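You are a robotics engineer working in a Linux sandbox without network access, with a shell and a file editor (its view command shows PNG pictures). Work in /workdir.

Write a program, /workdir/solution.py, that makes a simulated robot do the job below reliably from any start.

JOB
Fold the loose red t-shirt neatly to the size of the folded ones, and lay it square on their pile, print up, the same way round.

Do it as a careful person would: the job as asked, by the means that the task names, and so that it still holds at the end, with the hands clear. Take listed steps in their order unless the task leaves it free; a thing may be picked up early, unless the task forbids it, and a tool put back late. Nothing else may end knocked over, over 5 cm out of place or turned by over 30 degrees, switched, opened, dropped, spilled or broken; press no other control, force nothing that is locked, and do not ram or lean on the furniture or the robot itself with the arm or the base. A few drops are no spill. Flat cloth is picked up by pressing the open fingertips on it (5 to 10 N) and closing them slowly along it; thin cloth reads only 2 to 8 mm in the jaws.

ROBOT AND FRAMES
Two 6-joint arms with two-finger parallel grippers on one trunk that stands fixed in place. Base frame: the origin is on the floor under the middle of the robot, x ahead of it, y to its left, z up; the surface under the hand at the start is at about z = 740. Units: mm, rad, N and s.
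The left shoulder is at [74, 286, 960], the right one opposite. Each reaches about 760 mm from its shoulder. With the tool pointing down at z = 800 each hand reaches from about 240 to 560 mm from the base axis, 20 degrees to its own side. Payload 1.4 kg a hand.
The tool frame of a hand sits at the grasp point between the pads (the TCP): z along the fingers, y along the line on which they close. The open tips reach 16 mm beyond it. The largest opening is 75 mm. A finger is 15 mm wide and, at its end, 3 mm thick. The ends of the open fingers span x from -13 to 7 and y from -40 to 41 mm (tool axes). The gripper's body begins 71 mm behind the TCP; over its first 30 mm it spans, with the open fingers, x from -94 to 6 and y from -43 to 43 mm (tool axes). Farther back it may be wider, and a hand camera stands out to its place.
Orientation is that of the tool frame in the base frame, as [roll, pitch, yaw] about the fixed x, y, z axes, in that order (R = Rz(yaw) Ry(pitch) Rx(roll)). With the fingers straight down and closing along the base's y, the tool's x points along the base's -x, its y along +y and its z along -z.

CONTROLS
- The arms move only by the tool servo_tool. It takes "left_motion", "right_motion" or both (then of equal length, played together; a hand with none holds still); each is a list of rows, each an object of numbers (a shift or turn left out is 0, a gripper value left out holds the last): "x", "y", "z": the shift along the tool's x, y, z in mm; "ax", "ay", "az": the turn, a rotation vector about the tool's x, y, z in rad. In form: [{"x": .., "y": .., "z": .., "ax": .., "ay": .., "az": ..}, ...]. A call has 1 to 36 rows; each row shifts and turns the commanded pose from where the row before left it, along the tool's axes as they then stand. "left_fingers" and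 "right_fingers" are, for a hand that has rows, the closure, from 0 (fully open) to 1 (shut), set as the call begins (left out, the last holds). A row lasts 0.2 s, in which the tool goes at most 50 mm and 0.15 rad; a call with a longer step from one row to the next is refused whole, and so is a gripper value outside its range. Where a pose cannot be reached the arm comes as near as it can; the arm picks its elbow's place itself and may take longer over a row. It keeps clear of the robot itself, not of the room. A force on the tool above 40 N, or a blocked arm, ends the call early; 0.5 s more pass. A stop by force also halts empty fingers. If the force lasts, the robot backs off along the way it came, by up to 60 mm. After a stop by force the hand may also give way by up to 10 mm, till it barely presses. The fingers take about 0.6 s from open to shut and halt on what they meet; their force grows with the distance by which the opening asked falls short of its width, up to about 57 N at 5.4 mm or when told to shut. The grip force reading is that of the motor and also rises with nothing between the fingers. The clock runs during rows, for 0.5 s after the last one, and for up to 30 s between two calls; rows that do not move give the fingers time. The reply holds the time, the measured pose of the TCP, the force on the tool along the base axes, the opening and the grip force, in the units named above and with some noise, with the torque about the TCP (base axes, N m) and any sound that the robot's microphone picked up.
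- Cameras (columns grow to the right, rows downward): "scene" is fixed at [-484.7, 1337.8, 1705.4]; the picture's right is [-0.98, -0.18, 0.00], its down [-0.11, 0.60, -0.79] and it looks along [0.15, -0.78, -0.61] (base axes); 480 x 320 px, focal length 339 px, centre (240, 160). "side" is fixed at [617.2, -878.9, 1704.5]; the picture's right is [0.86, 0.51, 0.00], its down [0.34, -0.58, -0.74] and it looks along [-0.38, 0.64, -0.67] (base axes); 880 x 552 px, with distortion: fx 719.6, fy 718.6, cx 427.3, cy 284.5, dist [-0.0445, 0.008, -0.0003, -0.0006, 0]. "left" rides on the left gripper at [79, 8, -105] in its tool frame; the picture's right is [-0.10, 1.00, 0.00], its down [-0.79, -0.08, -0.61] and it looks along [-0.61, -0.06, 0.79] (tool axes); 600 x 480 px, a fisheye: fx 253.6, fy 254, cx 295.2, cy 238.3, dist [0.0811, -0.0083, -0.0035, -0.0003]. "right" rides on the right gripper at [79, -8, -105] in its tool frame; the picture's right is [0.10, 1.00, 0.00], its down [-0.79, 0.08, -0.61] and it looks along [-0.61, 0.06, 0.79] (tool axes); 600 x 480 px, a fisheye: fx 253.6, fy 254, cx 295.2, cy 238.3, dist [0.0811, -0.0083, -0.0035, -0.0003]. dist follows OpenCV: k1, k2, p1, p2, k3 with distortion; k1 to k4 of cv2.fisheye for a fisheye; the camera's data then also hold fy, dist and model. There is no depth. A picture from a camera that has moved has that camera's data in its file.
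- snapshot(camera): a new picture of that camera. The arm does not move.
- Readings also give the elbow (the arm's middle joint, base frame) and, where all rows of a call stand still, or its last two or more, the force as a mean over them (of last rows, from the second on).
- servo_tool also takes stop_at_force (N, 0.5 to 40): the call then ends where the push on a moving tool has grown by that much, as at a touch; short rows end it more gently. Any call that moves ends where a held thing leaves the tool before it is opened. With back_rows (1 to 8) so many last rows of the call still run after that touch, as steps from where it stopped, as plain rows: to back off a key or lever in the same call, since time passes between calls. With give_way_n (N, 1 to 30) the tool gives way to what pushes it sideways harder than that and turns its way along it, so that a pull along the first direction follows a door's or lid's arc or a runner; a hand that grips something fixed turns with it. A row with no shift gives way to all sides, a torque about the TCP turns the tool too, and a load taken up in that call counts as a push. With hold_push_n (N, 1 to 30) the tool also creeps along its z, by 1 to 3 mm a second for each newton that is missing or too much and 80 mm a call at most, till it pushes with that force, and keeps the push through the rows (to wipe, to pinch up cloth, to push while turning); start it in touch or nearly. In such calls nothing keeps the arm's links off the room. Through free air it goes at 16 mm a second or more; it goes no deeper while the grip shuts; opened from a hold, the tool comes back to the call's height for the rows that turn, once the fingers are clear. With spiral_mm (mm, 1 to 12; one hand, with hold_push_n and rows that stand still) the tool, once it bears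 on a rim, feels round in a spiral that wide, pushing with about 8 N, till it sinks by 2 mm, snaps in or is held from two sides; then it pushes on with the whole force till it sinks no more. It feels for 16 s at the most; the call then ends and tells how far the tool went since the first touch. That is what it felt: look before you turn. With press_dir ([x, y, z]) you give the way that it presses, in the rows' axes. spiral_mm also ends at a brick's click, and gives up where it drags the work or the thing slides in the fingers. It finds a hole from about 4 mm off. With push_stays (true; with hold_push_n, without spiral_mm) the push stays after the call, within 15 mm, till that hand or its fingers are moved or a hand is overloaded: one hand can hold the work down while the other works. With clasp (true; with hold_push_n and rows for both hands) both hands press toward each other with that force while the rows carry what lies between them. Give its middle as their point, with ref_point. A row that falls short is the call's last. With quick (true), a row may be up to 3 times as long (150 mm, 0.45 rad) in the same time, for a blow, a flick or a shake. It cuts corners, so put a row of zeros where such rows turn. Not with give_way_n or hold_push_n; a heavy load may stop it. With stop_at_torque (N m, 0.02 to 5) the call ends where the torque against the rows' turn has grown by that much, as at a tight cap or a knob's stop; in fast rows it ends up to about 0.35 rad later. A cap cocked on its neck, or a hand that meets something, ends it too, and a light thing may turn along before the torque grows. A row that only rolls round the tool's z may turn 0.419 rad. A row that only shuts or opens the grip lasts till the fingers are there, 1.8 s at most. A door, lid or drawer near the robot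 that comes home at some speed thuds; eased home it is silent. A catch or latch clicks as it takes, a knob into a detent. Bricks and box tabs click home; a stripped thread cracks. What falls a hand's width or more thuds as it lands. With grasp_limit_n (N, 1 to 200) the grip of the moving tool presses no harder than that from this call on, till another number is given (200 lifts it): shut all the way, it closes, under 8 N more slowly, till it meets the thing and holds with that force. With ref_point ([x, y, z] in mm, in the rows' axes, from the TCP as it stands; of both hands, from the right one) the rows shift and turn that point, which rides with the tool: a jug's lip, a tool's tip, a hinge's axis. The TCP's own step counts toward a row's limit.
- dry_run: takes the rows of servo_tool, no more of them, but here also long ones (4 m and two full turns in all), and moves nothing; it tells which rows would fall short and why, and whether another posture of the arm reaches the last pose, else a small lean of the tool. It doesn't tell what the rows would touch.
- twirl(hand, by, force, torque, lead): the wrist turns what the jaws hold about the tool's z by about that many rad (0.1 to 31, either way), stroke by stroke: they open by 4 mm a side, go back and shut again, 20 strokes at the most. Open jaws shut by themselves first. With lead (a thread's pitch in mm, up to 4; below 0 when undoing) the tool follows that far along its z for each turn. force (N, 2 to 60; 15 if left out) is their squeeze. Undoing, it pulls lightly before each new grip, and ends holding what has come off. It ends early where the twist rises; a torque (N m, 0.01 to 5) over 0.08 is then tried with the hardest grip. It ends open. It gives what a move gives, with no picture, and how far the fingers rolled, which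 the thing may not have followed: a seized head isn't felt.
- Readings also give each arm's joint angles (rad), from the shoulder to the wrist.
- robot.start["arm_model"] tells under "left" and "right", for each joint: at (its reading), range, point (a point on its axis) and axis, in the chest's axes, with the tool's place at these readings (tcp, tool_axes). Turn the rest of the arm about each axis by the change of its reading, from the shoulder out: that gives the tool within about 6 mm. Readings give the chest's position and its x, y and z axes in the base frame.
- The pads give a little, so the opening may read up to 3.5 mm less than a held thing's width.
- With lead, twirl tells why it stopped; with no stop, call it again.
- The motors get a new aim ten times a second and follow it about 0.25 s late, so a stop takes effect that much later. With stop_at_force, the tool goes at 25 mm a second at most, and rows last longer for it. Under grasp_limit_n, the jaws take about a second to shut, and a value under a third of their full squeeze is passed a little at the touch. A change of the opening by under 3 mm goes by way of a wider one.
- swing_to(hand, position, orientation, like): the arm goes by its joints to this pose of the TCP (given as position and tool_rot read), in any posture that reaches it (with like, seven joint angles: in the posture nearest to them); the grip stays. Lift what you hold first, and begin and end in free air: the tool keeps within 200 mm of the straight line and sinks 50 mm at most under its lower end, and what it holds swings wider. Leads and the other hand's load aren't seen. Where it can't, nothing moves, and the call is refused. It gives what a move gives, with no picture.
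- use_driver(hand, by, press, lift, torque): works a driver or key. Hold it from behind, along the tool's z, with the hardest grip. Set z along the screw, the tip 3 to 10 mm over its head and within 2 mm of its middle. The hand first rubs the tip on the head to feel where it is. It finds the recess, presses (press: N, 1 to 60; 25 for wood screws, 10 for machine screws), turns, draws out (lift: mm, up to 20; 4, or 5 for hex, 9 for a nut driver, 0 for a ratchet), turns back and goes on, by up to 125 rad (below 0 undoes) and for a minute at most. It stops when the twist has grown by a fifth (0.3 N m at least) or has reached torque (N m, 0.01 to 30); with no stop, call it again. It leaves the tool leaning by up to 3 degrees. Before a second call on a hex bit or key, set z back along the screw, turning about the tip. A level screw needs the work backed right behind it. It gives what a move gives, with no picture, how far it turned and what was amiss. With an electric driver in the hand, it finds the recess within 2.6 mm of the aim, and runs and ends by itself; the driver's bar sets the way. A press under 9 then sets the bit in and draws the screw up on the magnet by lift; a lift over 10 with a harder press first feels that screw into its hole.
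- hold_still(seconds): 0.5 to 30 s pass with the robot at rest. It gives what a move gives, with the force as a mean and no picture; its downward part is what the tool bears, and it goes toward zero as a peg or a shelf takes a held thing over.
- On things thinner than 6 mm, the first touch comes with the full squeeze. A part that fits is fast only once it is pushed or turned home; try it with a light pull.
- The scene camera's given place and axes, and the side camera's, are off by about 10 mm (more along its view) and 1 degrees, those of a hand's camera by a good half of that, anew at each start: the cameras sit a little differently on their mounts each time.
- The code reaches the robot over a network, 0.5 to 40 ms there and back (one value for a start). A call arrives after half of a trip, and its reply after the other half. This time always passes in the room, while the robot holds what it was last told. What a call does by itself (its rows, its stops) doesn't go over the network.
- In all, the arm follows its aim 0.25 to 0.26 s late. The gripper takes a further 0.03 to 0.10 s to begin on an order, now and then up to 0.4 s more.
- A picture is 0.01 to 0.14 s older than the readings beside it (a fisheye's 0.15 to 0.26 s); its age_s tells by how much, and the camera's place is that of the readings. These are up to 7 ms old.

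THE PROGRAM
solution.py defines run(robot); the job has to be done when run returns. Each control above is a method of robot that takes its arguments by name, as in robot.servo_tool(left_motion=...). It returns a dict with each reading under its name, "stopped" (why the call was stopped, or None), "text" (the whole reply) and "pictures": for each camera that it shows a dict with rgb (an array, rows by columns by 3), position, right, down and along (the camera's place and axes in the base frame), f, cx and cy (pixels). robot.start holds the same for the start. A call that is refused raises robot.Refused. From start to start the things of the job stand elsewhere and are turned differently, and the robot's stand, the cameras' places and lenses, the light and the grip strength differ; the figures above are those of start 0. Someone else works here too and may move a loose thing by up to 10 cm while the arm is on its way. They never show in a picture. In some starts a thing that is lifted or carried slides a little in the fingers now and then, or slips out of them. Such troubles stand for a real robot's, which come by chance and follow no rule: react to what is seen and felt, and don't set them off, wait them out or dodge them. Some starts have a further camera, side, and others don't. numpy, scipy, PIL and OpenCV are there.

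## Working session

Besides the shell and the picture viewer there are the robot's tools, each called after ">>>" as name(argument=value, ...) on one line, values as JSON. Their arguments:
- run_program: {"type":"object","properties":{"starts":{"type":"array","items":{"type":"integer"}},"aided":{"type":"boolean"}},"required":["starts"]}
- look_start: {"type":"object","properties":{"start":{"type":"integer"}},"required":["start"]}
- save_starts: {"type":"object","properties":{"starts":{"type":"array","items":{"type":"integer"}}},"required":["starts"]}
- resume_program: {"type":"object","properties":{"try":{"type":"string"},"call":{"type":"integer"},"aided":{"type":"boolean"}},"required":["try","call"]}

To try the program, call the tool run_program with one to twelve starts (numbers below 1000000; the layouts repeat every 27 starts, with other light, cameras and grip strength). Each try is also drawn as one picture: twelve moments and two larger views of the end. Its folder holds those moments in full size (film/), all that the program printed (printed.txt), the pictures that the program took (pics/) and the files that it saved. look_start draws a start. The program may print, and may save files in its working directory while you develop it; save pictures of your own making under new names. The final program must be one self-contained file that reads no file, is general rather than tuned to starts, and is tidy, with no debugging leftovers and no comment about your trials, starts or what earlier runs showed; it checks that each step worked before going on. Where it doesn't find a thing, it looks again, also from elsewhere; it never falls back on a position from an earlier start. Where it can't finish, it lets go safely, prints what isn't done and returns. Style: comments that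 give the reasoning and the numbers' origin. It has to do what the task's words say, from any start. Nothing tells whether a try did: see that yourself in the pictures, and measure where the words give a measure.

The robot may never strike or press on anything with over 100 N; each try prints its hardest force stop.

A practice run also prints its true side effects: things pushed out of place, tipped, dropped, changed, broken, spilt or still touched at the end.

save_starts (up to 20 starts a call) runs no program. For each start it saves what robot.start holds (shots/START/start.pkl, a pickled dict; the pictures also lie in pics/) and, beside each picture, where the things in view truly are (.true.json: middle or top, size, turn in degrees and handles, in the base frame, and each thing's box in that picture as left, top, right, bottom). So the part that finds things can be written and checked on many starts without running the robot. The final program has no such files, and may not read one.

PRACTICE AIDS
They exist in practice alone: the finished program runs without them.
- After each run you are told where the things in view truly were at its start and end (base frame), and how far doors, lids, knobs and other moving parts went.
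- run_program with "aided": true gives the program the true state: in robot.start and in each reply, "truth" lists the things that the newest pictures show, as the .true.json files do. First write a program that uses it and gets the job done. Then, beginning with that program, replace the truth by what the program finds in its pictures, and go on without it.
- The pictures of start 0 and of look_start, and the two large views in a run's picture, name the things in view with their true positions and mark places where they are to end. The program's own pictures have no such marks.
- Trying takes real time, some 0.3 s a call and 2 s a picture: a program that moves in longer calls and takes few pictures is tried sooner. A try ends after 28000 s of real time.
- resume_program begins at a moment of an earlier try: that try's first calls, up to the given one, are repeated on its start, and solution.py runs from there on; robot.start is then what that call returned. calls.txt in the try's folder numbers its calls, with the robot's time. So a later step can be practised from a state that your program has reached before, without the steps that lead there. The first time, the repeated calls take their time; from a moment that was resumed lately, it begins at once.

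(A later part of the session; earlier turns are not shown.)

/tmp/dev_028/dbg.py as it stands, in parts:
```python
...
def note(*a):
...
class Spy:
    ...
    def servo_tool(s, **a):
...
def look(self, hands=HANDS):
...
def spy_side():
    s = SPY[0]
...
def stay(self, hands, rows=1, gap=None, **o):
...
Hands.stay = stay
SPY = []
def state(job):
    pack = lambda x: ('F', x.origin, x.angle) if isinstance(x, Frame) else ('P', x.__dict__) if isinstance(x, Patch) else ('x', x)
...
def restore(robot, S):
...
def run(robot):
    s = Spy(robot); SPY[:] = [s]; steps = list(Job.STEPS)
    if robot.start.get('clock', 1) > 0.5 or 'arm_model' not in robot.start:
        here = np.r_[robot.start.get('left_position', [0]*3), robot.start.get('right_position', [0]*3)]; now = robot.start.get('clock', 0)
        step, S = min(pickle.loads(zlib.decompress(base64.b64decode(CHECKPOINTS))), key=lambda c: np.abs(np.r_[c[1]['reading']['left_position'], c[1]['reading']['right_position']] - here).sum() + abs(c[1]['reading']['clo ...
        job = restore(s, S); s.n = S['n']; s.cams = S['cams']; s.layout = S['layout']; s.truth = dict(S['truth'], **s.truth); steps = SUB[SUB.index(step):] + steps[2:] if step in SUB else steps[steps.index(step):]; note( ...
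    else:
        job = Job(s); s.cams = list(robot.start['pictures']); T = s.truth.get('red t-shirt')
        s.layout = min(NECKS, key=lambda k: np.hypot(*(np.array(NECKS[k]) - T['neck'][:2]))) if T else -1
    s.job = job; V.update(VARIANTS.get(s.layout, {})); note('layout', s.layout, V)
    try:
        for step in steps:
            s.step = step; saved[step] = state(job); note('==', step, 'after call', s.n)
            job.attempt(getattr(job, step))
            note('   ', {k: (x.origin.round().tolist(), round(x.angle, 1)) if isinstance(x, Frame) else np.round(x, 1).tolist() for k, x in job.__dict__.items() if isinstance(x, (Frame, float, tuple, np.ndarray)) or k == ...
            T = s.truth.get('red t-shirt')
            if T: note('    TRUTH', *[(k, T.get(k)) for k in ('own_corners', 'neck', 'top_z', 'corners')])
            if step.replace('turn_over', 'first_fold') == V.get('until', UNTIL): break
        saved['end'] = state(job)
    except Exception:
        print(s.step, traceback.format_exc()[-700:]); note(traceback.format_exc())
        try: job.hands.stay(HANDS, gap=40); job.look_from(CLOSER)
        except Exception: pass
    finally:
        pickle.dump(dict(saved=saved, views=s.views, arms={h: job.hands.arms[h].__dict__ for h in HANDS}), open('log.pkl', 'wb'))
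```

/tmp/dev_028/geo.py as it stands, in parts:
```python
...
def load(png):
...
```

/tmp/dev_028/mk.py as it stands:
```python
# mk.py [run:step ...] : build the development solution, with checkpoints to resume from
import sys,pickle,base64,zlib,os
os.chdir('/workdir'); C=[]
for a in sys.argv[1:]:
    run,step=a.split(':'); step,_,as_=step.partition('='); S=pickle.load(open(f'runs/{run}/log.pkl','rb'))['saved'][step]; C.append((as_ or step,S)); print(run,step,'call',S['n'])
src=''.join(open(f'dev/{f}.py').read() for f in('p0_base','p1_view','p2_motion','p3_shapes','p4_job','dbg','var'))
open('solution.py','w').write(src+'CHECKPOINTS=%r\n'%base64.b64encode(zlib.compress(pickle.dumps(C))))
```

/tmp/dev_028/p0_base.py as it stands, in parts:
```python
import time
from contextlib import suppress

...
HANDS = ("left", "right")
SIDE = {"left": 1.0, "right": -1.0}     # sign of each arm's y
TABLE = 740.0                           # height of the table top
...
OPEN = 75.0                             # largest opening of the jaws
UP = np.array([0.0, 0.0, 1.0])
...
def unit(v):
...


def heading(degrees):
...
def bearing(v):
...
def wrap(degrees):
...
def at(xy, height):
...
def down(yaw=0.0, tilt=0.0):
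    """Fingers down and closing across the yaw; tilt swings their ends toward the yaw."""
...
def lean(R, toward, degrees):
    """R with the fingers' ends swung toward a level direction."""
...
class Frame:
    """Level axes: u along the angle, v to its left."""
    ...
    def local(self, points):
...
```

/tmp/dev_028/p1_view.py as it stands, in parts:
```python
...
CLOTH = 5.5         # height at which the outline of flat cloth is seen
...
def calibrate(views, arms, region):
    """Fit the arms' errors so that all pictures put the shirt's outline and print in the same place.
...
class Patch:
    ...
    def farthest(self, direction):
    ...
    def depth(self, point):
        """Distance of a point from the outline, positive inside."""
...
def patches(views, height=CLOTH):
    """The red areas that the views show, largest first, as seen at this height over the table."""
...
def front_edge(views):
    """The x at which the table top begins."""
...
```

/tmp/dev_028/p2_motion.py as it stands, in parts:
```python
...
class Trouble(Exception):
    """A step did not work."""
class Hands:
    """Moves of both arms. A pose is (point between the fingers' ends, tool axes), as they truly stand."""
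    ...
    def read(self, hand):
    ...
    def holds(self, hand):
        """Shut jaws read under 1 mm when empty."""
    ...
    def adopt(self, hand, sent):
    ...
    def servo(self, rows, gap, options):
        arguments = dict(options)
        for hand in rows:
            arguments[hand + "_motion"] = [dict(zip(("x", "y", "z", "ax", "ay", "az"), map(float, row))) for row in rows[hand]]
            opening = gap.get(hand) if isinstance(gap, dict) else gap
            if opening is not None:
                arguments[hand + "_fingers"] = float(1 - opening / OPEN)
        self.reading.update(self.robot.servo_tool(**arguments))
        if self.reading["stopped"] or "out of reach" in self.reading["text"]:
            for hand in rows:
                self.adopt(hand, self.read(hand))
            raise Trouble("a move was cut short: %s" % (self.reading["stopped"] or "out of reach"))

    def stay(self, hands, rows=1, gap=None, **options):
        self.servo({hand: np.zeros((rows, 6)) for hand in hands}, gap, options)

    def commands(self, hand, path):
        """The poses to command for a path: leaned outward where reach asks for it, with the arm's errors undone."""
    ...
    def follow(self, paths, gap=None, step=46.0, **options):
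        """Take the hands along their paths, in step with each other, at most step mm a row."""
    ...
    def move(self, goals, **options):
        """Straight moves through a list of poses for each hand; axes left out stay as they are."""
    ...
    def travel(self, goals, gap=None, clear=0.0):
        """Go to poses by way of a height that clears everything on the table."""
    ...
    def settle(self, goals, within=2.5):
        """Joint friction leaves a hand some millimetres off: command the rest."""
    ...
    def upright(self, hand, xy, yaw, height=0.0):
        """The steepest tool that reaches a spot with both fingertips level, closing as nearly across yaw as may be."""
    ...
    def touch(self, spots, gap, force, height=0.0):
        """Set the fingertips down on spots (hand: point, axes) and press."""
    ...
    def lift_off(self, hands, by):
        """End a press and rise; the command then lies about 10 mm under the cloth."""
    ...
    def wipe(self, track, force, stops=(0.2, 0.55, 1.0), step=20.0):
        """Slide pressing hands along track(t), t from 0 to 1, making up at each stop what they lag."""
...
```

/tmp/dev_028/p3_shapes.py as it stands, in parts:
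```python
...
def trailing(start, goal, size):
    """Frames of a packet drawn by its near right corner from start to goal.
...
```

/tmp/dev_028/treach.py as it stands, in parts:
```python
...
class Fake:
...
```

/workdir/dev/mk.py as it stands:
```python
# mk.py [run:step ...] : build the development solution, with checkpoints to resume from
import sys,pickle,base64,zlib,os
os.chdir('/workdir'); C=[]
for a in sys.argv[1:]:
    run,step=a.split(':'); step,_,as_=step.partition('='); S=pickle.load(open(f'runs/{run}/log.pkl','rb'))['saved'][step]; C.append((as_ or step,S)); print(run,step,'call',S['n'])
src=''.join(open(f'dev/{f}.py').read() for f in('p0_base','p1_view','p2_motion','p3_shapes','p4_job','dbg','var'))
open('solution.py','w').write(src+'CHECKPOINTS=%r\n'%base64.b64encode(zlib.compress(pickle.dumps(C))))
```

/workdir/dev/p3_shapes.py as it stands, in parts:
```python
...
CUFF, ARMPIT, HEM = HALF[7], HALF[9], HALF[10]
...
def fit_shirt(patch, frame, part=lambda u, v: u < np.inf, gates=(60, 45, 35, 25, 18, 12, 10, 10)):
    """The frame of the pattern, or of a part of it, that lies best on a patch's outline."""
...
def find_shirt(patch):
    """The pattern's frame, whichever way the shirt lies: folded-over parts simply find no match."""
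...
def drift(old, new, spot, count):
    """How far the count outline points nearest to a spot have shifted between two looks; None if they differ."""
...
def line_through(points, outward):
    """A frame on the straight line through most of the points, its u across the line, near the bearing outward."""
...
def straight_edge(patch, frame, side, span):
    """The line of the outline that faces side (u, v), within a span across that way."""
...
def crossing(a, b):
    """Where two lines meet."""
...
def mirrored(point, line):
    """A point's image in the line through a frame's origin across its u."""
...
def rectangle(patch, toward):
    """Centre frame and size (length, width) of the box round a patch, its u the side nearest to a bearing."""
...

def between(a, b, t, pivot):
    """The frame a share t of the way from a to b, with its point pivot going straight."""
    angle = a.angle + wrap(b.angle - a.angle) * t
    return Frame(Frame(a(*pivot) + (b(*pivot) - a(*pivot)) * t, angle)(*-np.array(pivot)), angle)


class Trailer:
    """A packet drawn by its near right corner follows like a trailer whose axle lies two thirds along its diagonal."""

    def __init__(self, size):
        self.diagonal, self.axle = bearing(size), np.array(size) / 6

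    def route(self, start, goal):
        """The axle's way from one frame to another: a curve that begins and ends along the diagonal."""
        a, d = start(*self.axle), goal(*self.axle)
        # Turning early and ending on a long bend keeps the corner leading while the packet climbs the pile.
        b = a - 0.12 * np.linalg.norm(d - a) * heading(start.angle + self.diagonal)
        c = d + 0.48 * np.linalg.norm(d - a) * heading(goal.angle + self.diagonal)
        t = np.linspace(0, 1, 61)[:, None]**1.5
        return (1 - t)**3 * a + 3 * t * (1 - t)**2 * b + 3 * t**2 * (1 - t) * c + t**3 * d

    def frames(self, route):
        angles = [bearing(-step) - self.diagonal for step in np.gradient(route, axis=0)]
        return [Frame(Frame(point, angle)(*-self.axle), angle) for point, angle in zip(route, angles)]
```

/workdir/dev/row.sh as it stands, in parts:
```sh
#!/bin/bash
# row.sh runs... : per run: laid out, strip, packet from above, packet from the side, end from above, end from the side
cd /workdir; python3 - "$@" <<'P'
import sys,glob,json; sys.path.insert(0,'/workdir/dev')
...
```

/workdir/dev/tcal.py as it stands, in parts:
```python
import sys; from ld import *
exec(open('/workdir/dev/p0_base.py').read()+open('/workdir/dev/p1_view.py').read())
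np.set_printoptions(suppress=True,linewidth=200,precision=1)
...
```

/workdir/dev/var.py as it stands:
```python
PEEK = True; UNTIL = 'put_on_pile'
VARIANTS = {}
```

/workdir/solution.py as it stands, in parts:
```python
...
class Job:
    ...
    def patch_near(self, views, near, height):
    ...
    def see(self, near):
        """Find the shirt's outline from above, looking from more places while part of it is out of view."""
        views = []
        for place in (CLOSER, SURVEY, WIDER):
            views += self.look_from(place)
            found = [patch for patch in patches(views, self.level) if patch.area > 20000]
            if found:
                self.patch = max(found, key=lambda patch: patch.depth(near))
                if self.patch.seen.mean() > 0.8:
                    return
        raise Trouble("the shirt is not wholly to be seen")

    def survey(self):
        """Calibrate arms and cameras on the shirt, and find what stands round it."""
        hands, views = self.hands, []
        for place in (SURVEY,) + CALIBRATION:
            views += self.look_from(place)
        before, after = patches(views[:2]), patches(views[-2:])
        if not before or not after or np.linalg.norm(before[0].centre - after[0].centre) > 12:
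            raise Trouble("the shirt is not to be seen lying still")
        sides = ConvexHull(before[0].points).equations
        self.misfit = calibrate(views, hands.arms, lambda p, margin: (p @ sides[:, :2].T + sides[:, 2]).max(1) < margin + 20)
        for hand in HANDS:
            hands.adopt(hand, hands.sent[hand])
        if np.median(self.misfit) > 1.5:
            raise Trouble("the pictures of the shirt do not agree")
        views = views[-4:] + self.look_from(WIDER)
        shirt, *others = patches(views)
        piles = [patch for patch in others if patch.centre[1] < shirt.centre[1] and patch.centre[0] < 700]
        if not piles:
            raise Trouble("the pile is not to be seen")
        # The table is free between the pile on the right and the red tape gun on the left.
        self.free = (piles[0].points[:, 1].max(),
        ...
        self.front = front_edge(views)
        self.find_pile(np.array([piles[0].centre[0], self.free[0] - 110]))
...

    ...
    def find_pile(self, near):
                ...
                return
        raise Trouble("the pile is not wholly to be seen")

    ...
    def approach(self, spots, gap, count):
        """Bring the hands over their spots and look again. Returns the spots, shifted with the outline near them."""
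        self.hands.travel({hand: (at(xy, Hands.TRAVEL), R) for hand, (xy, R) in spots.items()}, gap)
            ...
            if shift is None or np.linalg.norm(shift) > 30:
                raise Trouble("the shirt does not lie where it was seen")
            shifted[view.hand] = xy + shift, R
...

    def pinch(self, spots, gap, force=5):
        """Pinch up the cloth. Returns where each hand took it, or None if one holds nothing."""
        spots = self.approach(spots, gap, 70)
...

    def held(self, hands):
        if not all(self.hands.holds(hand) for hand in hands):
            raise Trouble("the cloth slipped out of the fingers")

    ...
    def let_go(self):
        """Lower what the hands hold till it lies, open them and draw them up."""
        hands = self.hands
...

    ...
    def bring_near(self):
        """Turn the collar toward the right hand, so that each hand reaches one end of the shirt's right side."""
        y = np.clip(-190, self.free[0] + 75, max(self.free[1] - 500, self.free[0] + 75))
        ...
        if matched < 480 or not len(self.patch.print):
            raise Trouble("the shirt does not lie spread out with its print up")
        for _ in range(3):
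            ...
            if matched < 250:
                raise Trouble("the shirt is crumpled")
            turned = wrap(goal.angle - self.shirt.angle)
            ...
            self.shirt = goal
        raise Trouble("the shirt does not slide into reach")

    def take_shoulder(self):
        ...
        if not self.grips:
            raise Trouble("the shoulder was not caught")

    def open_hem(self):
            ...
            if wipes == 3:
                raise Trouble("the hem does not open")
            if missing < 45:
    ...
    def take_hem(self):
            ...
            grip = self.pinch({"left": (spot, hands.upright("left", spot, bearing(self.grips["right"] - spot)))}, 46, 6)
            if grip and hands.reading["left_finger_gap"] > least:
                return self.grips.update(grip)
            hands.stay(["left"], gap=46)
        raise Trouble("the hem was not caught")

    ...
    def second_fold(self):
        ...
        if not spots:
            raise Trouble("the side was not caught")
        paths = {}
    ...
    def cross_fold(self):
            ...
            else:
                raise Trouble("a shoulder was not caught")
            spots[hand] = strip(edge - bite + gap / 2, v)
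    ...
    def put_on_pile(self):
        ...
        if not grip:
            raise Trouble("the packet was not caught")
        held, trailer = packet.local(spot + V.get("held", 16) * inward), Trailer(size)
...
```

```bash
cd /workdir; cp -r dev /tmp/dev_029; python3 - <<'E'
p=open('dev/p3_shapes.py').read()
i=p.index('class Trailer')
p=p[:i]+'''def trailing(start, goal):
    """Frames at the corner by which a packet is drawn from start to goal.

    The packet follows like a trailer whose axle lies two thirds along its diagonal,
    so that axle has to run on a curve that begins and ends along the diagonal."""
    diagonal = 43.0
    axle = 160 * heading(diagonal)
    a, d = start(*axle), goal(*axle)
    # Turning early and ending on a long bend keeps the corner leading while the packet climbs the pile.
    b = a - 0.12 * np.linalg.norm(d - a) * heading(start.angle + diagonal)
    c = d + 0.48 * np.linalg.norm(d - a) * heading(goal.angle + diagonal)
    t = np.linspace(0, 1, 61)[:, None]**1.5
    points = (1 - t)**3 * a + 3 * t * (1 - t)**2 * b + 3 * t**2 * (1 - t) * c + t**3 * d
    behind = (1 - t)**2 * (a - b) + 2 * t * (1 - t) * (b - c) + t**2 * (c - d)
    return [Frame(Frame(p, bearing(q) - diagonal)(*-axle), bearing(q) - diagonal) for p, q in zip(points, behind)]
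'''
open('dev/p3_shapes.py','w').write(p)

p=open('dev/p0_base.py').read()
p='''"""Fold the loose t-shirt and lay it on the pile of folded ones.

The shirt lies print up, and has to end with its sides folded behind and print and collar on top:
  1. Both hands take it along the line of its right crease, lift it and lay it down on its face.
     The right side falls in behind, and a folded-over sleeve falls open.
  2. They fold the other side in by its cuff and hem.
  3. They turn the strip collar first to the robot, and roll the shoulders over onto the hem.
  4. The right hand draws the packet onto the pile by a corner.
Everything is measured with the hand cameras, which are first calibrated on the shirt itself.
Lengths are in mm; angles are in degrees, except for joint angles and rotation vectors.
"""
'''+p
open('dev/p0_base.py','w').write(p)

p=open('dev/p2_motion.py').read()
p=p.replace('''        self.reading.update(self.robot.servo_tool(**arguments))
        if self.reading["stopped"] or "out of reach" in self.reading["text"]:
            for hand in rows:
                self.adopt(hand, self.read(hand))
            raise Trouble("a move was cut short: %s" % (self.reading["stopped"] or "out of reach"))
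''','''        try:
            self.reading.update(self.robot.servo_tool(**arguments))
            why = self.reading["stopped"] or ("out of reach" in self.reading["text"] and "out of reach")
        except self.robot.Refused as refusal:
            why = str(refusal)
        if why:
            for hand in rows:
                self.adopt(hand, self.read(hand))
            raise Trouble("a move was cut short: %s" % why)
''')
open('dev/p2_motion.py','w').write(p)
E
cat > dev/p4_job.py <<'E'


# ---------------------------------------------------------------- the job

# Places to look from, for the left hand and mirrored for the right: fingertips' x, y, z, yaw, tilt.
SURVEY = (335, 290, 1085, -42, 30)
CLOSER = (380, 220, 1040, -50, 22)
WIDER = (350, 420, 1085, -10, 25)
# High and low, near and far and turned both ways, so that each joint's error shows.
CALIBRATION = ((290, 150, 980, 0, 0), (380, 150, 880, -5, 0), (540, 150, 850, -75, 0), (300, 170, 830, -85, 0),
               (430, 170, 860, 40, 0), (400, 140, 820, -30, 0), (470, 190, 1020, -30, 20), CLOSER, SURVEY)
PILE = 42.0         # height of the pile: two folded shirts of 21 mm
TOLERANCE = 25.0    # how far the job lets the shirt's size and edges differ from the pile's


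class Job:
    def __init__(self, robot):
        self.hands = Hands(robot)
        self.patch, self.level = None, CLOTH    # the shirt's outline as last seen, and the height it is seen at
        self.shirt = self.strip = None          # its frame as a spread shirt, and as a strip after the long folds
        self.grips = {}                         # where the hands have taken it for the first fold
        self.pile = self.size = None            # frame (u toward the collar), length and width of the folded ones
        self.free = self.front = None           # the span in y of the free table, and the x of its front edge

    # ---- looking

    def look_from(self, place):
        x, y, z, yaw, tilt = place
        self.hands.travel({hand: (np.array([x, y * SIDE[hand], z]), down(yaw * SIDE[hand], tilt)) for hand in HANDS})
        return self.hands.look()

    def look_down(self, centre):
        """Two pictures of the right hand from either side of a spot, its camera 0.33 m over the pile."""
        hands, views = self.hands, []
        outward = bearing(centre - hands.arms["right"].base)
        for yaw in (outward + 65, outward - 65):
            hands.travel({"right": (at(centre + 20 * heading(yaw), 255), down(yaw))}, gap=OPEN)
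            views += hands.look(["right"])
        return views

    def see(self, near):
        """Find the shirt's outline from above, looking from more places while part of it is out of view."""
        views = []
        for place in (CLOSER, SURVEY, WIDER):
            views += self.look_from(place)
            found = [patch for patch in patches(views, self.level) if patch.area > 20000]     # half a folded shirt
            if found:
                self.patch = max(found, key=lambda patch: patch.depth(near))
                if self.patch.seen.mean() > 0.8:
                    return
        raise Trouble("the shirt is not wholly to be seen")

    def survey(self):
        """Calibrate arms and cameras on the shirt, and find what stands round it."""
        hands, views = self.hands, []
        for place in (SURVEY,) + CALIBRATION:
            views += self.look_from(place)
        before, after = patches(views[:2]), patches(views[-2:])
        if not before or not after or np.linalg.norm(before[0].centre - after[0].centre) > 12:
            raise Trouble("the shirt is not to be seen lying still")
        sides = ConvexHull(before[0].points).equations
        misfits = calibrate(views, hands.arms, lambda p, margin: (p @ sides[:, :2].T + sides[:, 2]).max(1) < margin + 20)
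        for hand in HANDS:
            hands.adopt(hand, hands.sent[hand])
        if np.median(misfits) > 1.5:
            raise Trouble("the pictures of the shirt do not agree")
        views = views[-4:] + self.look_from(WIDER)
        shirt, *others = patches(views)
        # Of the other red things within reach, the pile stands on the right and the tape gun on the left.
        right = [patch for patch in others if patch.centre[0] < 700 and patch.centre[1] < shirt.centre[1]]
        left = [patch for patch in others if patch.centre[0] < 650 and patch.centre[1] > shirt.centre[1]]
        if not right:
            raise Trouble("the pile is not to be seen")
        self.free = right[0].points[:, 1].max(), min([patch.points[:, 1].min() for patch in left] + [500])
        self.front = front_edge(views)
        self.find_pile(np.array([right[0].centre[0], self.free[0] - 110]))
        self.patch = shirt

    def find_pile(self, near):
        """Measure the pile from right above, where its height does not shift its outline."""
        for _ in range(3):
            patch = patch_near(self.look_down(near), near, PILE - 4)
            near, aside = patch.centre, np.linalg.norm(patch.centre - near)
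            if aside < 40 and patch.seen.mean() > 0.6:
                pile, size = packet_in(patch)
                if self.pile and np.abs(size - self.size).max() > TOLERANCE:
                    raise Trouble("the shirt lies partly on the pile")
                self.pile, self.size = pile, size
                return
        raise Trouble("the pile is not wholly to be seen")

    def middle(self, wanted, right, left):
        """The y nearest to the wanted one with so much free table to either side; the pile's side counts first."""
        return max(min(wanted, self.free[1] - left), self.free[0] + right)

    # ---- touching

    def approach(self, spots, gap, count):
        """Bring the hands over their spots and look again. Returns the spots, shifted with the outline near them."""
        self.hands.travel({hand: (at(xy, Hands.TRAVEL), R) for hand, (xy, R) in spots.items()}, gap)
        shifted = {}
        for view in self.hands.look(spots):
            xy, R = spots[view.hand]
            shift = drift(self.patch, patch_near([view], xy, self.level), xy, count)
            if shift is None or np.linalg.norm(shift) > 30:
                raise Trouble("the shirt does not lie where it was seen")
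            shifted[view.hand] = xy + shift, R
        return shifted

    def pinch(self, spots, gap, force=5):
        """Pinch up the cloth. Returns where each hand took it, or None if one holds nothing."""
        spots = self.approach(spots, gap, 70)
        empty = self.hands.pinch(spots, gap, force, 0.5 * (self.level - CLOTH))
        return None if empty else {hand: xy for hand, (xy, R) in spots.items()}

    def held(self, hands):
        if not all(self.hands.holds(hand) for hand in hands):
            raise Trouble("the cloth slipped out of the fingers")

    def slide(self, start, goal, spots, pivot, yaws):
        """Press on spots (u, v) of the cloth and slide it from one frame to another: the table is slippery."""
        def track(t):
            frame = between(start, goal, t, pivot)
            return {hand: (frame(*spot), down(yaws[hand] + wrap(goal.angle - start.angle) * t)) for hand, spot in spots.items()}
        self.approach(track(0.0), 16, 150)
        self.hands.touch(track(0.0), 16, 3, self.level - CLOTH)
        self.hands.wipe(track, 3)
        self.hands.lift_off(spots, 25)
        self.see(goal(*pivot))

    def let_go(self):
        """Lower what the hands hold till it lies, open them and draw them up."""
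        hands = self.hands
        for hand in HANDS:
            x, y, z = hands.aim[hand][0]
            with suppress(Trouble):
                if hands.holds(hand):
                    hands.move({hand: [((x, y, min(z, TABLE + 70)), None)]}, step=25)
            with suppress(Trouble):
                hands.stay([hand], gap=30)
        for hand in HANDS:
            x, y, z = hands.aim[hand][0]
            with suppress(Trouble):
                hands.move({hand: [((x, y + 25 * SIDE[hand], max(z, TABLE + 130)), None)]})

    # ---- first long fold

    def first_fold(self):
        self.bring_near()
        self.take_shoulder()
        self.open_hem()
        self.take_hem()
        self.turn_over()

    def bring_near(self):
        """Turn the collar toward the right hand, so that each hand reaches one end of the shirt's right side."""
        shoulder = 515 + max(0, self.front - 200), self.middle(-190, 75, 500)
        goal = Frame(Frame(shoulder, -55)(30, 100), -55)
        self.shirt, matched = find_shirt(self.patch)
        # Less than 480 of the outline's 1800 mm leaves the shirt's place in doubt.
        if matched < 480 or not len(self.patch.print):
            raise Trouble("the shirt does not lie spread out with its print up")
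        for _ in range(3):
            self.shirt, matched = fit_shirt(self.patch, self.shirt, lambda u, v: (u > -300) & (v < 60), (40, 30, 20, 14, 10, 10))
            if matched < 250:
                raise Trouble("the shirt is crumpled")
            turned = wrap(goal.angle - self.shirt.angle)
            if abs(turned) < 9 and np.linalg.norm(self.shirt(-30, -100) - goal(-30, -100)) < 30:
                return
            # Spots far apart on a diagonal draw the cloth between them round instead of rucking it.
            self.slide(self.shirt, goal, {"left": (-275, 122), "right": (-80, -135)}, (-210, 0),
                       {"left": -25 - turned / 2, "right": 25 - turned / 2})
            self.shirt = goal
        raise Trouble("the shirt does not slide into reach")

    def take_shoulder(self):
        """Pinch the right shoulder half the pile's width from the neck, where the crease is to begin."""
        top, _ = fit_shirt(self.patch, self.shirt, lambda u, v: (u > -100) & (v < 110), (25, 18, 12, 10))
        spot = top(-33, -self.size[1] / 2 - 4)      # 22 mm below the seam, so that the whole fingertips bear on cloth
        self.grips = self.pinch({"right": (spot, self.hands.upright("right", spot, top.angle + 172))}, 30)
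        if not self.grips:
            raise Trouble("the shoulder was not caught")

    def open_hem(self):
        """Wipe a folded-over corner of the hem open while the right hand holds the shirt by its shoulder."""
        hands, shoulder, R = self.hands, self.grips["right"], self.hands.aim["right"][1]
        for wipes in range(4):
            shirt, patch = self.shirt, self.patch
            corner = shirt(HEM[0], -HEM[1])
            missing = -patch.depth(corner)
            if missing < 14 or (wipes > 1 and missing < 45):    # a small dog-ear falls open as the shirt hangs
                return
            if wipes == 3:
                raise Trouble("the hem does not open")
            if missing < 45:
                start = shirt(-300, -115)
            else:
                # The flap's tip is the corner's mirror image in the edge that cuts it off.
                u, v = shirt.local(patch.points).T
                inside = patch.seen & (u < -200) & (u > HEM[0] + 15) & (v > 25 - HEM[1]) & (v < 60)
                tip = mirrored(corner, line_through(patch.points[inside], bearing(patch.normals[inside].mean(0))))
                start = tip + 24 * shirt.u + 16 * shirt.v
            end = shirt(HEM[0] - 28, -122)
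            way = unit(end - start)
            # The hands work 150 mm apart here, so they lean away from each other.
            hands.move({"right": [(at(shoulder, 28), lean(R, way, 32))]})

            def track(t):
                return {"left": (start + (end - start) * t, down(bearing(-way), 7 - 27 * min(1, 2 * t)))}
            hands.touch(track(0.0), 30, 2)
            hands.wipe(track, 2, stops=(0.5, 1.0))
            hands.lift_off(["left"], 30)
            self.held(["right"])
            shirt = Frame(Frame(shoulder, shirt.angle)(33, 105), shirt.angle)
            hands.move({"left": [(at(shirt(-330, -40), 230), down(shirt.angle, 0))], "right": [(at(shoulder, 12), R)]})
            self.patch = patch_near(hands.look(["left"]), shirt(-300, -50), CLOTH)
            self.shirt, _ = fit_shirt(self.patch, shirt, lambda u, v: u < -230)

    def take_hem(self):
        """Pinch the hem where the crease is to end."""
        hands = self.hands
        hem = straight_edge(self.patch, self.shirt, np.array([-1.0, 0]), (-150, -50))
        side = straight_edge(self.patch, self.shirt, np.array([0, -1.0]), (-390, -250))
        # The pinch gathers 25 mm of the side's width, and the crease forms beyond that.
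        crease = Frame(side(self.size[1] / 2 - HEM[1] + 25, 0), side.angle)
        # Front and back together read 3 mm and more in the jaws. The front alone would hang in pleats.
        for inset, least in ((26, 2.95), (32, 2.95), (38, 2.95), (30, 2.0)):
            spot = crossing(Frame(hem(-inset, 0), hem.angle), crease)
            grip = self.pinch({"left": (spot, hands.upright("left", spot, bearing(self.grips["right"] - spot)))}, 46, 6)
            if grip and hands.reading["left_finger_gap"] > least:
                self.grips.update(grip)
                return
            hands.stay(["left"], gap=46)
        raise Trouble("the hem was not caught")

    def turn_over(self):
        """Lift the shirt by its crease till it hangs at the table's front, and draw it away onto its face."""
        hands, grips = self.hands, self.grips
        ridge = Frame((grips["left"] + grips["right"]) / 2, bearing(grips["right"] - grips["left"]))
        half = np.linalg.norm(grips["right"] - grips["left"]) / 2 + 4       # 4 mm more keep the crease taut
        y, near = self.middle(0, 260, 260), max(225, self.front + 15)
        yaws = {hand: bearing(-hands.aim[hand][1][:2, 0]) for hand in HANDS}

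        def poses(*way):
            return {hand: [(at(Frame(middle, angle)(-SIDE[hand] * half, 0), height), down(yaws[hand] + angle - ridge.angle))
                           for middle, angle, height in way] for hand in HANDS}
        hands.move(poses((ridge.origin, ridge.angle, 60)), step=30)
        self.held(HANDS)
        # From the crease to the far cuff the shirt measures 360 mm.
        hands.move(poses((ridge.origin - [30, 0], ridge.angle - 10, 170), ((near + 75, y), -78, 300), ((near, y), -90, 372)), step=35)
        self.held(HANDS)
        # Sinking about as fast as it is drawn, the cloth lies down without sliding; the last stretch pulls it flat.
        far = near + 385
        goals = poses(((near + 30, y), -90, 342), ((near + 235, y), -90, 130), ((far - 35, y), -90, 22), ((far, y), -90, 14))
        hands.move(goals, step=30)
        hands.settle({hand: goals[hand][-1][0] - UP * 6 for hand in HANDS}, within=4)
        self.held(HANDS)
        hands.stay(HANDS, gap=26)
        self.shirt = Frame((far - 90, y - half - 28), -90)
        self.see(self.shirt(-210, 0))
        self.shirt, matched = fit_shirt(self.patch, self.shirt, lambda u, v: v < 80)
        if matched < 350 or len(self.patch.print) > 400:    # the open side's outline is 1050 mm long
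            raise Trouble("the shirt did not come to lie flat on its face")

    # ---- second long fold

    def second_fold(self):
        """Fold the near side in by its cuff and hem corner, so that the collar lies midway between the creases."""
        hands, patch = self.hands, self.patch
        self.shirt = shirt = fit_shirt(patch, self.shirt, lambda u, v: v < 80)[0]
        crease = straight_edge(patch, shirt, np.array([0, 1.0]), (-380, -50))
        collar, _ = fit_shirt(patch, shirt, lambda u, v: (u > -40) & (v < 75), (20, 12, 10))
        # The strip is made no wider than the pile: the two halves of the cross fold never quite coincide.
        width = np.clip(-2 * crease.local(collar.origin)[0], self.size[1] - 8, self.size[1] + 2)
        line = Frame(crease(-width, 0), crease.angle)
        sleeve, _ = fit_shirt(patch, shirt, lambda u, v: (u > -190) & (v < -150), (30, 20, 12, 10))
        side, _ = fit_shirt(patch, shirt, lambda u, v: (u < -260) & (v < 0), (30, 20, 12, 10))
        inward = {"right": unit(sleeve.v - 0.27 * sleeve.u), "left": side.v}
        # With 32 mm between them, one finger stands on the cloth and the other scoops its edge off the table.
        spots = {"right": sleeve(CUFF[0], -CUFF[1]) + 10 * inward["right"], "left": side(HEM[0] + 17, -HEM[1] + 4)}
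        if min(patch.depth(spot) for spot in spots.values()) < -12:
            raise Trouble("the sleeve or the side does not lie open")
        spots = self.pinch({hand: (spot, hands.upright(hand, spot, bearing(inward[hand]) - 90 * SIDE[hand]))
                            for hand, spot in spots.items()}, 32)
        if not spots:
            raise Trouble("the side was not caught")
        # Each hand ends short of its spot's mirror image by the cloth that the fold and the pinch take up.
        short = {"left": 30, "right": 46}
        paths = {hand: arc(spots[hand], mirrored(spots[hand], line) - short[hand] * line.u, hands.aim[hand][1]) for hand in HANDS}
        hands.follow(paths, step=28)
        hands.settle({hand: paths[hand][-1][0] for hand in HANDS}, within=4)
        self.held(HANDS)
        hands.stay(HANDS, gap=26)
        # The pinched edge still points back; the opened fingers stroke it over.
        hands.move({hand: [(hands.aim[hand][0] + np.r_[22 * crease.u, 2], None)] for hand in HANDS}, step=12)
        self.level = 12.0
        self.see(shirt(-210, 0))
        self.strip, (_, width) = rectangle(self.patch, shirt.angle)
        if width > self.size[1] + 2 * TOLERANCE:
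            self.level = CLOTH
            raise Trouble("the side did not stay folded in")

    # ---- cross fold

    def turn_strip(self):
        """Slide the strip round till its collar faces the robot: it then points the pile's way once folded."""
        for _ in range(3):
            self.strip, (length, _) = rectangle(self.patch, self.strip.angle)
            if length < -HEM[0] - 40:
                raise Trouble("the strip does not lie flat")
            goal = Frame((max(235, self.front + 20) + length / 2, self.middle(0, 260, 0)), 180)
            turned = wrap(goal.angle - self.strip.angle)
            if abs(turned) < 9 and np.linalg.norm(self.strip.origin - goal.origin) < 30:
                return
            self.slide(self.strip, goal, {"left": (-110, -55), "right": (110, 55)}, (0, 0), {"left": -80 - turned, "right": -25 - turned})
            self.strip = goal
        raise Trouble("the strip does not slide into reach")

    def take_corner(self, hand):
        """Pinch all layers at one end of the strip's shoulder line. Returns the spot."""
        strip, points = self.strip, self.strip.local(self.patch.points)
        side = points[points[:, 0] > points[:, 0].max() - 80, 1] * -SIDE[hand]
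        v = -SIDE[hand] * (np.percentile(side, 90) - 17)
        edge = points[np.abs(points[:, 1] - v) < 4, 0].max()
        for bite in (38, 43, 48):       # how far the inner finger reaches over the edge; the outer stands 7 mm off it
            spot = strip(edge - (bite - 7) / 2, v)
            if self.pinch({hand: (spot, lean(down(strip.angle + 90 * SIDE[hand]), -strip.u, 6))}, bite + 7, 7):
                return spot
            self.hands.stay([hand], gap=30)
        raise Trouble("a shoulder was not caught")

    def cross_fold(self):
        """Roll the shoulders over onto the hem, which brings print and collar up."""
        self.turn_strip()
        hands, strip = self.hands, self.strip
        # Two upright hands do not fit side by side, so the left one pinches first and leans out of the way.
        spots = {"left": self.take_corner("left")}
        hands.move({"left": [(at(spots["left"], 16), down(strip.angle + 90, 42))]})
        spots["right"] = self.take_corner("right")
        # The grips go twice the packet's length, less the cloth beyond them and in the fold.
        far = 2 * self.size[0] - 69
        middle = strip.local((spots["left"] + spots["right"]) / 2)[0]

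        def pose(hand, gone, height, swing):
            u, v = strip.local(spots[hand])
            xy = strip(middle - gone + (u - middle) * (1 - 2 * gone / far), v - 3 * SIDE[hand])
            return at(xy, height), lean(down(strip.angle + 90 * SIDE[hand], 24), -strip.u, swing)
        hands.move({hand: [pose(hand, 5, 40, 5)] for hand in HANDS}, step=30)
        self.held(HANDS)
        # A low roll leaves the lower half its weight on the table, so that it is not dragged along.
        hands.move({hand: [pose(hand, 75, 70, -10), pose(hand, 0.58 * far, 70, -20), pose(hand, far - 60, 62, -15)]
                    for hand in HANDS}, step=30)
        # The arms trail their command at this reach; making that up beforehand lets both come down together.
        ends = {hand: pose(hand, far, 30, -15) for hand in HANDS}
        hands.move({hand: [(tip + hands.aim[hand][0] - hands.tip(hand), R)] for hand, (tip, R) in ends.items()}, step=25)
        self.held(HANDS)
        hands.stay(HANDS, gap=26)
        hands.move({hand: [(hands.aim[hand][0] + np.r_[-30 * strip.u, -14], None)] for hand in HANDS}, step=12)
        self.level = 20.0
        self.see(strip(-110, 0))
        if (packet_in(self.patch)[1] > self.size + 3 * TOLERANCE).any():    # seen aslant, its edges look 20 mm wider
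            raise Trouble("the shoulders did not stay folded over")

    # ---- onto the pile

    def put_on_pile(self):
        """Draw the packet onto the pile by the corner between its fold and its right side, which holds all layers."""
        hands = self.hands
        self.find_pile(self.pile.origin)
        packet, _ = packet_in(self.patch)
        inward = unit(packet.u + packet.v)
        spot = self.patch.farthest(-inward) + 11 * inward       # the outer finger stands 12 mm off the corner
        grip = self.pinch({"right": (spot, lean(down(bearing(inward) - 90), inward, 16))}, 46)
        if not grip:
            raise Trouble("the packet was not caught")
        # The inner finger stays on the cloth as the jaws shut, so the grip comes to lie inside the corner.
        start = Frame(grip["right"] + 16 * inward, packet.angle)
        # Cloth gives, and so it follows a bend some degrees later than a trailer would.
        goal = Frame(self.pile(*([30, 17] - self.size / 2)), self.pile.angle - 3.5)
        frames = trailing(start, goal)
        steps = [np.linalg.norm(b.origin - a.origin) for a, b in zip(frames, frames[1:])]
        to_go = sum(steps) - np.r_[0, np.cumsum(steps)]
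        # The cloth hangs 20 mm under the fingertips and the arm sags 15 mm. Held well over the pile,
        # the packet's underside is a ramp that slides up its rim instead of pushing it.
        heights = PILE + np.interp(to_go, (0, 25, 130, 330, 400), (18, 63, 63, 52, 30))
        path = [(at(frame.origin, z), lean(down(frame.angle - 45), frame.u + frame.v, 35)) for frame, z in zip(frames, heights)]
        hands.move({"right": path[:1]}, step=20)
        for part in np.split(np.arange(1, len(path)), np.searchsorted(-to_go[1:], (60 - to_go[0], -200))):
            hands.follow({"right": [path[i] for i in part]}, step=18)
            self.held(["right"])
        hands.settle({"right": path[-1][0]}, within=3)
        hands.stay(["right"], gap=36)
        hands.move({"right": [(hands.aim["right"][0] + np.r_[-25 * unit(self.pile.u + self.pile.v), 30], None)]})

    def inspect(self):
        """Measure from above how the shirt lies on the pile."""
        stack = patch_near(self.look_down(self.pile.origin), self.pile.origin, PILE + 12)
        packet, size = packet_in(stack)
        # The pile's rounded rim makes it look 4 mm smaller all round than it is.
        beyond = (np.percentile(np.abs(self.pile.local(stack.points)), 99, axis=0) - self.size / 2 - 4).max()
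        turned = wrap(packet.angle - self.pile.angle)
        self.report = ("the shirt measures %.0f x %.0f mm on a pile of %.0f x %.0f mm, is turned by %.0f degrees "
                       "and reaches %.0f mm beyond the pile" % (*size, *(self.size + 8), turned, max(beyond, 0)))
        if beyond > TOLERANCE or abs(turned) > 12 or np.abs(size - self.size - 8).max() > TOLERANCE:
            raise Trouble(self.report)

    # ---- the whole

    def attempt(self, step, tries):
        """Do a step; where it does not work, let go, look again and begin it anew. Returns why it failed at first."""
        reasons = []
        while len(reasons) < tries:
            try:
                if reasons and self.patch:
                    self.see(self.patch.centre)
                step()
                return None
            except (Trouble, ValueError) as trouble:    # a fit fails where the outline lacks the part it needs
                reasons.append(trouble)
                self.let_go()
        return reasons[0]
E
cat > dev/p5_run.py <<'E'


def run(robot):
    job = Job(robot)
    steps = (("find the shirt and the pile", job.survey, 3),
             ("fold in the first side", job.first_fold, 4),
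             ("fold in the second side", job.second_fold, 4),
             ("fold the shirt across", job.cross_fold, 3),
             ("lay it on the pile", job.put_on_pile, 3),
             ("have it lie square on the pile", job.inspect, 1))
    for done, (_, step, tries) in enumerate(steps):
        reason = job.attempt(step, tries)
        if reason:
            print("Not done: %s (%s)." % (", ".join(name for name, _, _ in steps[done:]), reason))
            return
    print("Done: %s." % job.report)
E
python3 - <<'E'
p=open('/workdir/dev/p3_shapes.py').read()
p=p.replace('''def between(''','''def patch_near(views, near, height):
    """The red area that covers a spot, or else lies nearest to it."""
    found = patches(views, height)
    if not found:
        raise Trouble("no shirt is to be seen")
    return max(found, key=lambda patch: patch.depth(near))


def packet_in(patch):
    """Frame (u toward the collar) and size of a folded shirt: its print lies toward its fold."""
    if len(patch.print) < 400:      # a quarter of the print's cells
        raise Trouble("the print is not to be seen on top")
    return rectangle(patch, bearing(patch.centre - patch.print.mean(0)))


def arc(start, end, R):
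    """Poses that carry an edge over a fold: flatter than a half circle, so that the cloth stays slack."""
    t = np.linspace(0, 1, 11)[1:]
    along = 0.5 * t + 0.25 * (1 - np.cos(np.pi * t))
    heights = 12 + 8 * t + 0.33 * np.linalg.norm(end - start) * np.abs(np.sin(np.pi * t))**0.8
    return [(at(start + (end - start) * share, height), R) for share, height in zip(along, heights)]


def between(''')
open('/workdir/dev/p3_shapes.py','w').write(p)
p=open('/workdir/dev/p4_job.py').read()
p=p.replace('''        self.free = self.front = None           # the span in y of the free table, and the x of its front edge
''','''        self.free = self.front = None           # the span in y of the free table, and the x of its front edge
        self.report = ""
''')
open('/workdir/dev/p4_job.py','w').write(p)

p=open('/workdir/dev/dbg.py').read()
p=p.replace("SPY = []\n",'''SPY = []; V = {}
def logged(name):
    f = globals()[name]
    def g(*a, **k):
        r = f(*a, **k); who = sys._getframe(1).f_code.co_name
        show = lambda x: '%s %.1f' % (x.origin.round(), x.angle) if isinstance(x, Frame) else ' '.join(map(show, x)) if isinstance(x, tuple) else str(np.round(x, 1)) if x is not None else 'None'
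        if who[0] != '<' and who != 'packet_in': note('    %s@%s' % (name, who), show(a[2]) if name == 'drift' else '', show(r))
        return r
    globals()[name] = g
for _n in ('fit_shirt', 'find_shirt', 'drift', 'rectangle', 'packet_in', 'straight_edge', 'calibrate'): logged(_n)
def _init(self, *a): Exception.__init__(self, *a); note('    TROUBLE', *a)
Trouble.__init__ = _init
STEPS = dict(survey=3, first_fold=4, second_fold=4, cross_fold=3, put_on_pile=3, inspect=1)
''')
p=p.replace("steps = list(Job.STEPS)","steps = list(STEPS)").replace("job.attempt(getattr(job, step))","why = job.attempt(getattr(job, step), STEPS[step]); spy_side()\n            if why: print('FAILED', step, repr(why)); note('FAILED', repr(why)); break")
p=p.replace("        saved['end'] = state(job)","        saved['end'] = state(job); print(job.report); note('    result', job.report)")
open('/workdir/dev/dbg.py','w').write(p)
open('/workdir/dev/var.py','w').write("PEEK = False; UNTIL = 'inspect'\nVARIANTS = {}\n")
open('/workdir/dev/final.sh','w').write("#!/bin/bash\ncd /workdir; cat dev/p0_base.py dev/p1_view.py dev/p2_motion.py dev/p3_shapes.py dev/p4_job.py dev/p5_run.py > solution.py; python3 -m pyflakes solution.py 2>/dev/null; wc -l solution.py\n")
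E
bash dev/final.sh; python3 -c "
import ast;ast.parse(open('/workdir/solution.py').read())"; grep -n "self.patch_near\|self.packet_in\|V.get\|note(" solution.py; awk 'length>140' solution.py | wc -l
```

```text
1197 solution.py
0
```

```bash
cd /workdir; python3 - <<'E'
p=open('dev/p0_base.py').read()
p=p.replace("from contextlib import suppress","from contextlib import contextmanager, suppress")
open('dev/p0_base.py','w').write(p)
p=open('dev/p4_job.py').read()
def rep(a,b):
    global p
    assert p.count(a)==1,(p.count(a),a); p=p.replace(a,b)
def indent(start,end):
    global p
    i=p.index(start); j=p.index(end,i)
    p=p[:i]+'        with self.carrying():\n'+''.join('    '+l+'\n' for l in p[i:j].splitlines())+p[j:]
rep('''            found = [patch for patch in patches(views, self.level) if patch.area > 20000]     # half a folded shirt
''','''            # It covers at least half a folded shirt's area, and lies to the right of the tape gun.
            found = [patch for patch in patches(views, self.level) if patch.area > 20000 and patch.centre[1] < self.free[1]]
''')
rep('''    # ---- first long fold
''','''    @contextmanager
    def carrying(self):
        """Where a carry is cut short, let go: the look after it tells whether the fold was made."""
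        try:
            yield
        except Trouble as trouble:
            print("Letting go early: %s." % trouble)
            self.let_go()

    # ---- first long fold
''')
rep('''        hands.move(poses((ridge.origin, ridge.angle, 60)), step=30)
        self.held(HANDS)
        # From the crease to the far cuff the shirt measures 360 mm.
        hands.move(poses((ridge.origin - [30, 0], ridge.angle - 10, 170), ((near + 75, y), -78, 300), ((near, y), -90, 372)), step=35)
        self.held(HANDS)
        # Sinking about as fast as it is drawn, the cloth lies down without sliding; the last stretch pulls it flat.
        far = near + 385
        goals = poses(((near + 30, y), -90, 342), ((near + 235, y), -90, 130), ((far - 35, y), -90, 22), ((far, y), -90, 14))
        hands.move(goals, step=30)
        hands.settle({hand: goals[hand][-1][0] - UP * 6 for hand in HANDS}, within=4)
        self.held(HANDS)
        hands.stay(HANDS, gap=26)
''','''        # From the crease to the far cuff the shirt measures 360 mm.
        lift = poses((ridge.origin - [30, 0], ridge.angle - 10, 170), ((near + 75, y), -78, 300), ((near, y), -90, 372))
        # Sinking about as fast as it is drawn, the cloth lies down without sliding; the last stretch pulls it flat.
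        lay = poses(((near + 30, y), -90, 342), ((near + 235, y), -90, 130), ((far - 35, y), -90, 22), ((far, y), -90, 14))
        hands.move(poses((ridge.origin, ridge.angle, 60)), step=30)
        self.held(HANDS)
        with self.carrying():
            hands.move(lift, step=35)
            hands.move(lay, step=30)
            hands.settle({hand: lay[hand][-1][0] - UP * 6 for hand in HANDS}, within=4)
            self.held(HANDS)
            hands.stay(HANDS, gap=26)
''')
rep('''        y, near = self.middle(0, 260, 260), max(225, self.front + 15)
''','''        y, near = self.middle(0, 260, 260), max(225, self.front + 15)
        far = near + 385
''')
indent('        hands.follow(paths, step=28)\n','        self.level = 12.0\n')
indent('        # A low roll leaves','        self.level = 20.0\n')
rep('''        for part in np.split(np.arange(1, len(path)), np.searchsorted(-to_go[1:], (60 - to_go[0], -200))):
            hands.follow({"right": [path[i] for i in part]}, step=18)
            self.held(["right"])
''','''        self.held(["right"])
        hands.follow({"right": path[1:]}, step=18)
        self.held(["right"])
''')
rep('''        spots = {"right": sleeve(CUFF[0], -CUFF[1]) + 10 * inward["right"], "left": side(HEM[0] + 17, -HEM[1] + 4)}
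''','''        along = [side(HEM[0] + u, 4 - HEM[1]) for u in (17, 30, 45, 60)]    # farther from a corner that is turned under
        spots = {"right": sleeve(CUFF[0], -CUFF[1]) + 10 * inward["right"],
                 "left": next((spot for spot in along if patch.depth(spot) > -5), along[0])}
''')
rep('''        self.see(strip(-110, 0))
        if (packet_in(self.patch)[1] > self.size + 3 * TOLERANCE).any():    # seen aslant, its edges look 20 mm wider
            raise Trouble("the shoulders did not stay folded over")
''','''        self.see(strip(-110, 0))
        # Seen aslant, raised shoulders make the packet look up to 40 mm larger than it is.
        if len(self.patch.print) < 400 or (packet_in(self.patch)[1] > self.size + 40 + TOLERANCE).any():
            self.level = STRIP
            raise Trouble("the shoulders did not stay folded over")
''')
rep('self.level = 12.0','self.level = STRIP'); rep('self.level = 20.0','self.level = PACKET')
rep('''PILE = 42.0         # height''','''STRIP, PACKET = 12.0, 20.0      # heights at which the outline is seen after the long folds and after the cross fold
PILE = 42.0         # height''')
open('dev/p4_job.py','w').write(p)
E
sed -n '/def second_fold/,/def turn_strip/p' dev/p4_job.py | tail -28; python3 dev/mk.py
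cat > /tmp/t.py <<'E'
import sys; sys.path.insert(0,'/workdir/dev')
from treach import *
for run in ('029_start47','029_start77'):
  for step in ('bring_near','take_shoulder','take_hem','turn_over','second_fold','cross_fold','put_on_pile'):
    L=pickle.load(open(f'/workdir/runs/{run}/log.pkl','rb'))['saved']; S=L[step]; F=Fake(S); J=F.job; H=J.hands; F.Refused=KeyError
    nxt={'bring_near':'take_shoulder','turn_over':'second_fold','second_fold':'turn_strip','cross_fold':'put_on_pile'}.get(step,step)
    m.SPY[:]=[type('X',(),dict(cams=[],n=0,layout=0,truth={}))]; m.PEEK=False
    m.Hands.look=lambda s,h=0:[]; m.Job.find_pile=lambda s,n:None; m.Job.held=lambda s,h:None; m.Hands.holds=lambda s,h:True; H.reading['left_finger_gap']=3.3
    m.Job.approach=lambda s,spots,g,c:spots
    m.Job.see=lambda s,n:setattr(s,'patch',m.restore(F,L[nxt]).patch)
    m.note=lambda *a:None
    getattr(J,step)(); print(run,step,'worst %.2f'%F.worst,[H.tip(h).round() for h in m.HANDS],[L[nxt]['aim'][h][0].round() for h in m.HANDS] if 0 else '')
E
python3 /tmp/t.py
```

```text
        spots = {"right": sleeve(CUFF[0], -CUFF[1]) + 10 * inward["right"],
                 "left": next((spot for spot in along if patch.depth(spot) > -5), along[0])}
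        if min(patch.depth(spot) for spot in spots.values()) < -12:
            raise Trouble("the sleeve or the side does not lie open")
        spots = self.pinch({hand: (spot, hands.upright(hand, spot, bearing(inward[hand]) - 90 * SIDE[hand]))
                            for hand, spot in spots.items()}, 32)
        if not spots:
            raise Trouble("the side was not caught")
        # Each hand ends short of its spot's mirror image by the cloth that the fold and the pinch take up.
        short = {"left": 30, "right": 46}
        paths = {hand: arc(spots[hand], mirrored(spots[hand], line) - short[hand] * line.u, hands.aim[hand][1]) for hand in HANDS}
        with self.carrying():
            hands.follow(paths, step=28)
            hands.settle({hand: paths[hand][-1][0] for hand in HANDS}, within=4)
            self.held(HANDS)
            hands.stay(HANDS, gap=26)
            # The pinched edge still points back; the opened fingers stroke it over.
            hands.move({hand: [(hands.aim[hand][0] + np.r_[22 * crease.u, 2], None)] for hand in HANDS}, step=12)
        self.level = STRIP
        self.see(shirt(-210, 0))
        self.strip, (_, width) = rectangle(self.patch, shirt.angle)
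        if width > self.size[1] + 2 * TOLERANCE:
            self.level = CLOTH
            raise Trouble("the side did not stay folded in")

    # ---- cross fold

    def turn_strip(self):
029_start47 bring_near worst 0.11 [array([556., 139., 789.]), array([ 457., -169.,  785.])] 
029_start47 take_shoulder worst 0.21 [array([ 380.,  220., 1039.]), array([ 515., -188.,  776.])] 
029_start47 take_hem worst 0.26 [array([277., 107., 778.]), array([ 512., -188.,  751.])] 
029_start47 turn_over worst 0.06 [array([610., 192., 754.]), array([ 610., -192.,  753.])] 
029_start47 second_fold worst 0.25 [array([513., 205., 758.]), array([ 581., -119.,  756.])] 
029_start47 cross_fold worst 0.15 [array([652., 108., 755.]), array([681., -64., 753.])] 
029_start47 put_on_pile worst 0.24 [array([ 380.,  220., 1039.]), array([ 417., -499.,  825.])] 
029_start77 bring_near worst 0.13 [array([605., 103., 790.]), array([ 506., -204.,  790.])] 
029_start77 take_shoulder worst 0.25 [array([ 380.,  220., 1040.]), array([ 559., -230.,  778.])] 
029_start77 take_hem worst 0.32 [array([322.,  45., 778.]), array([ 558., -230.,  752.])] 
029_start77 turn_over worst -0.02 [array([648., 184., 754.]), array([ 648., -184.,  754.])] 
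029_start77 second_fold worst 0.24 [array([533., 201., 758.]), array([ 613., -115.,  758.])] 
029_start77 cross_fold worst 0.29 [array([665., 114., 755.]), array([704., -44., 755.])] 
029_start77 put_on_pile worst 0.07 [array([ 380.,  220., 1040.]), array([ 325., -632.,  827.])] 
```

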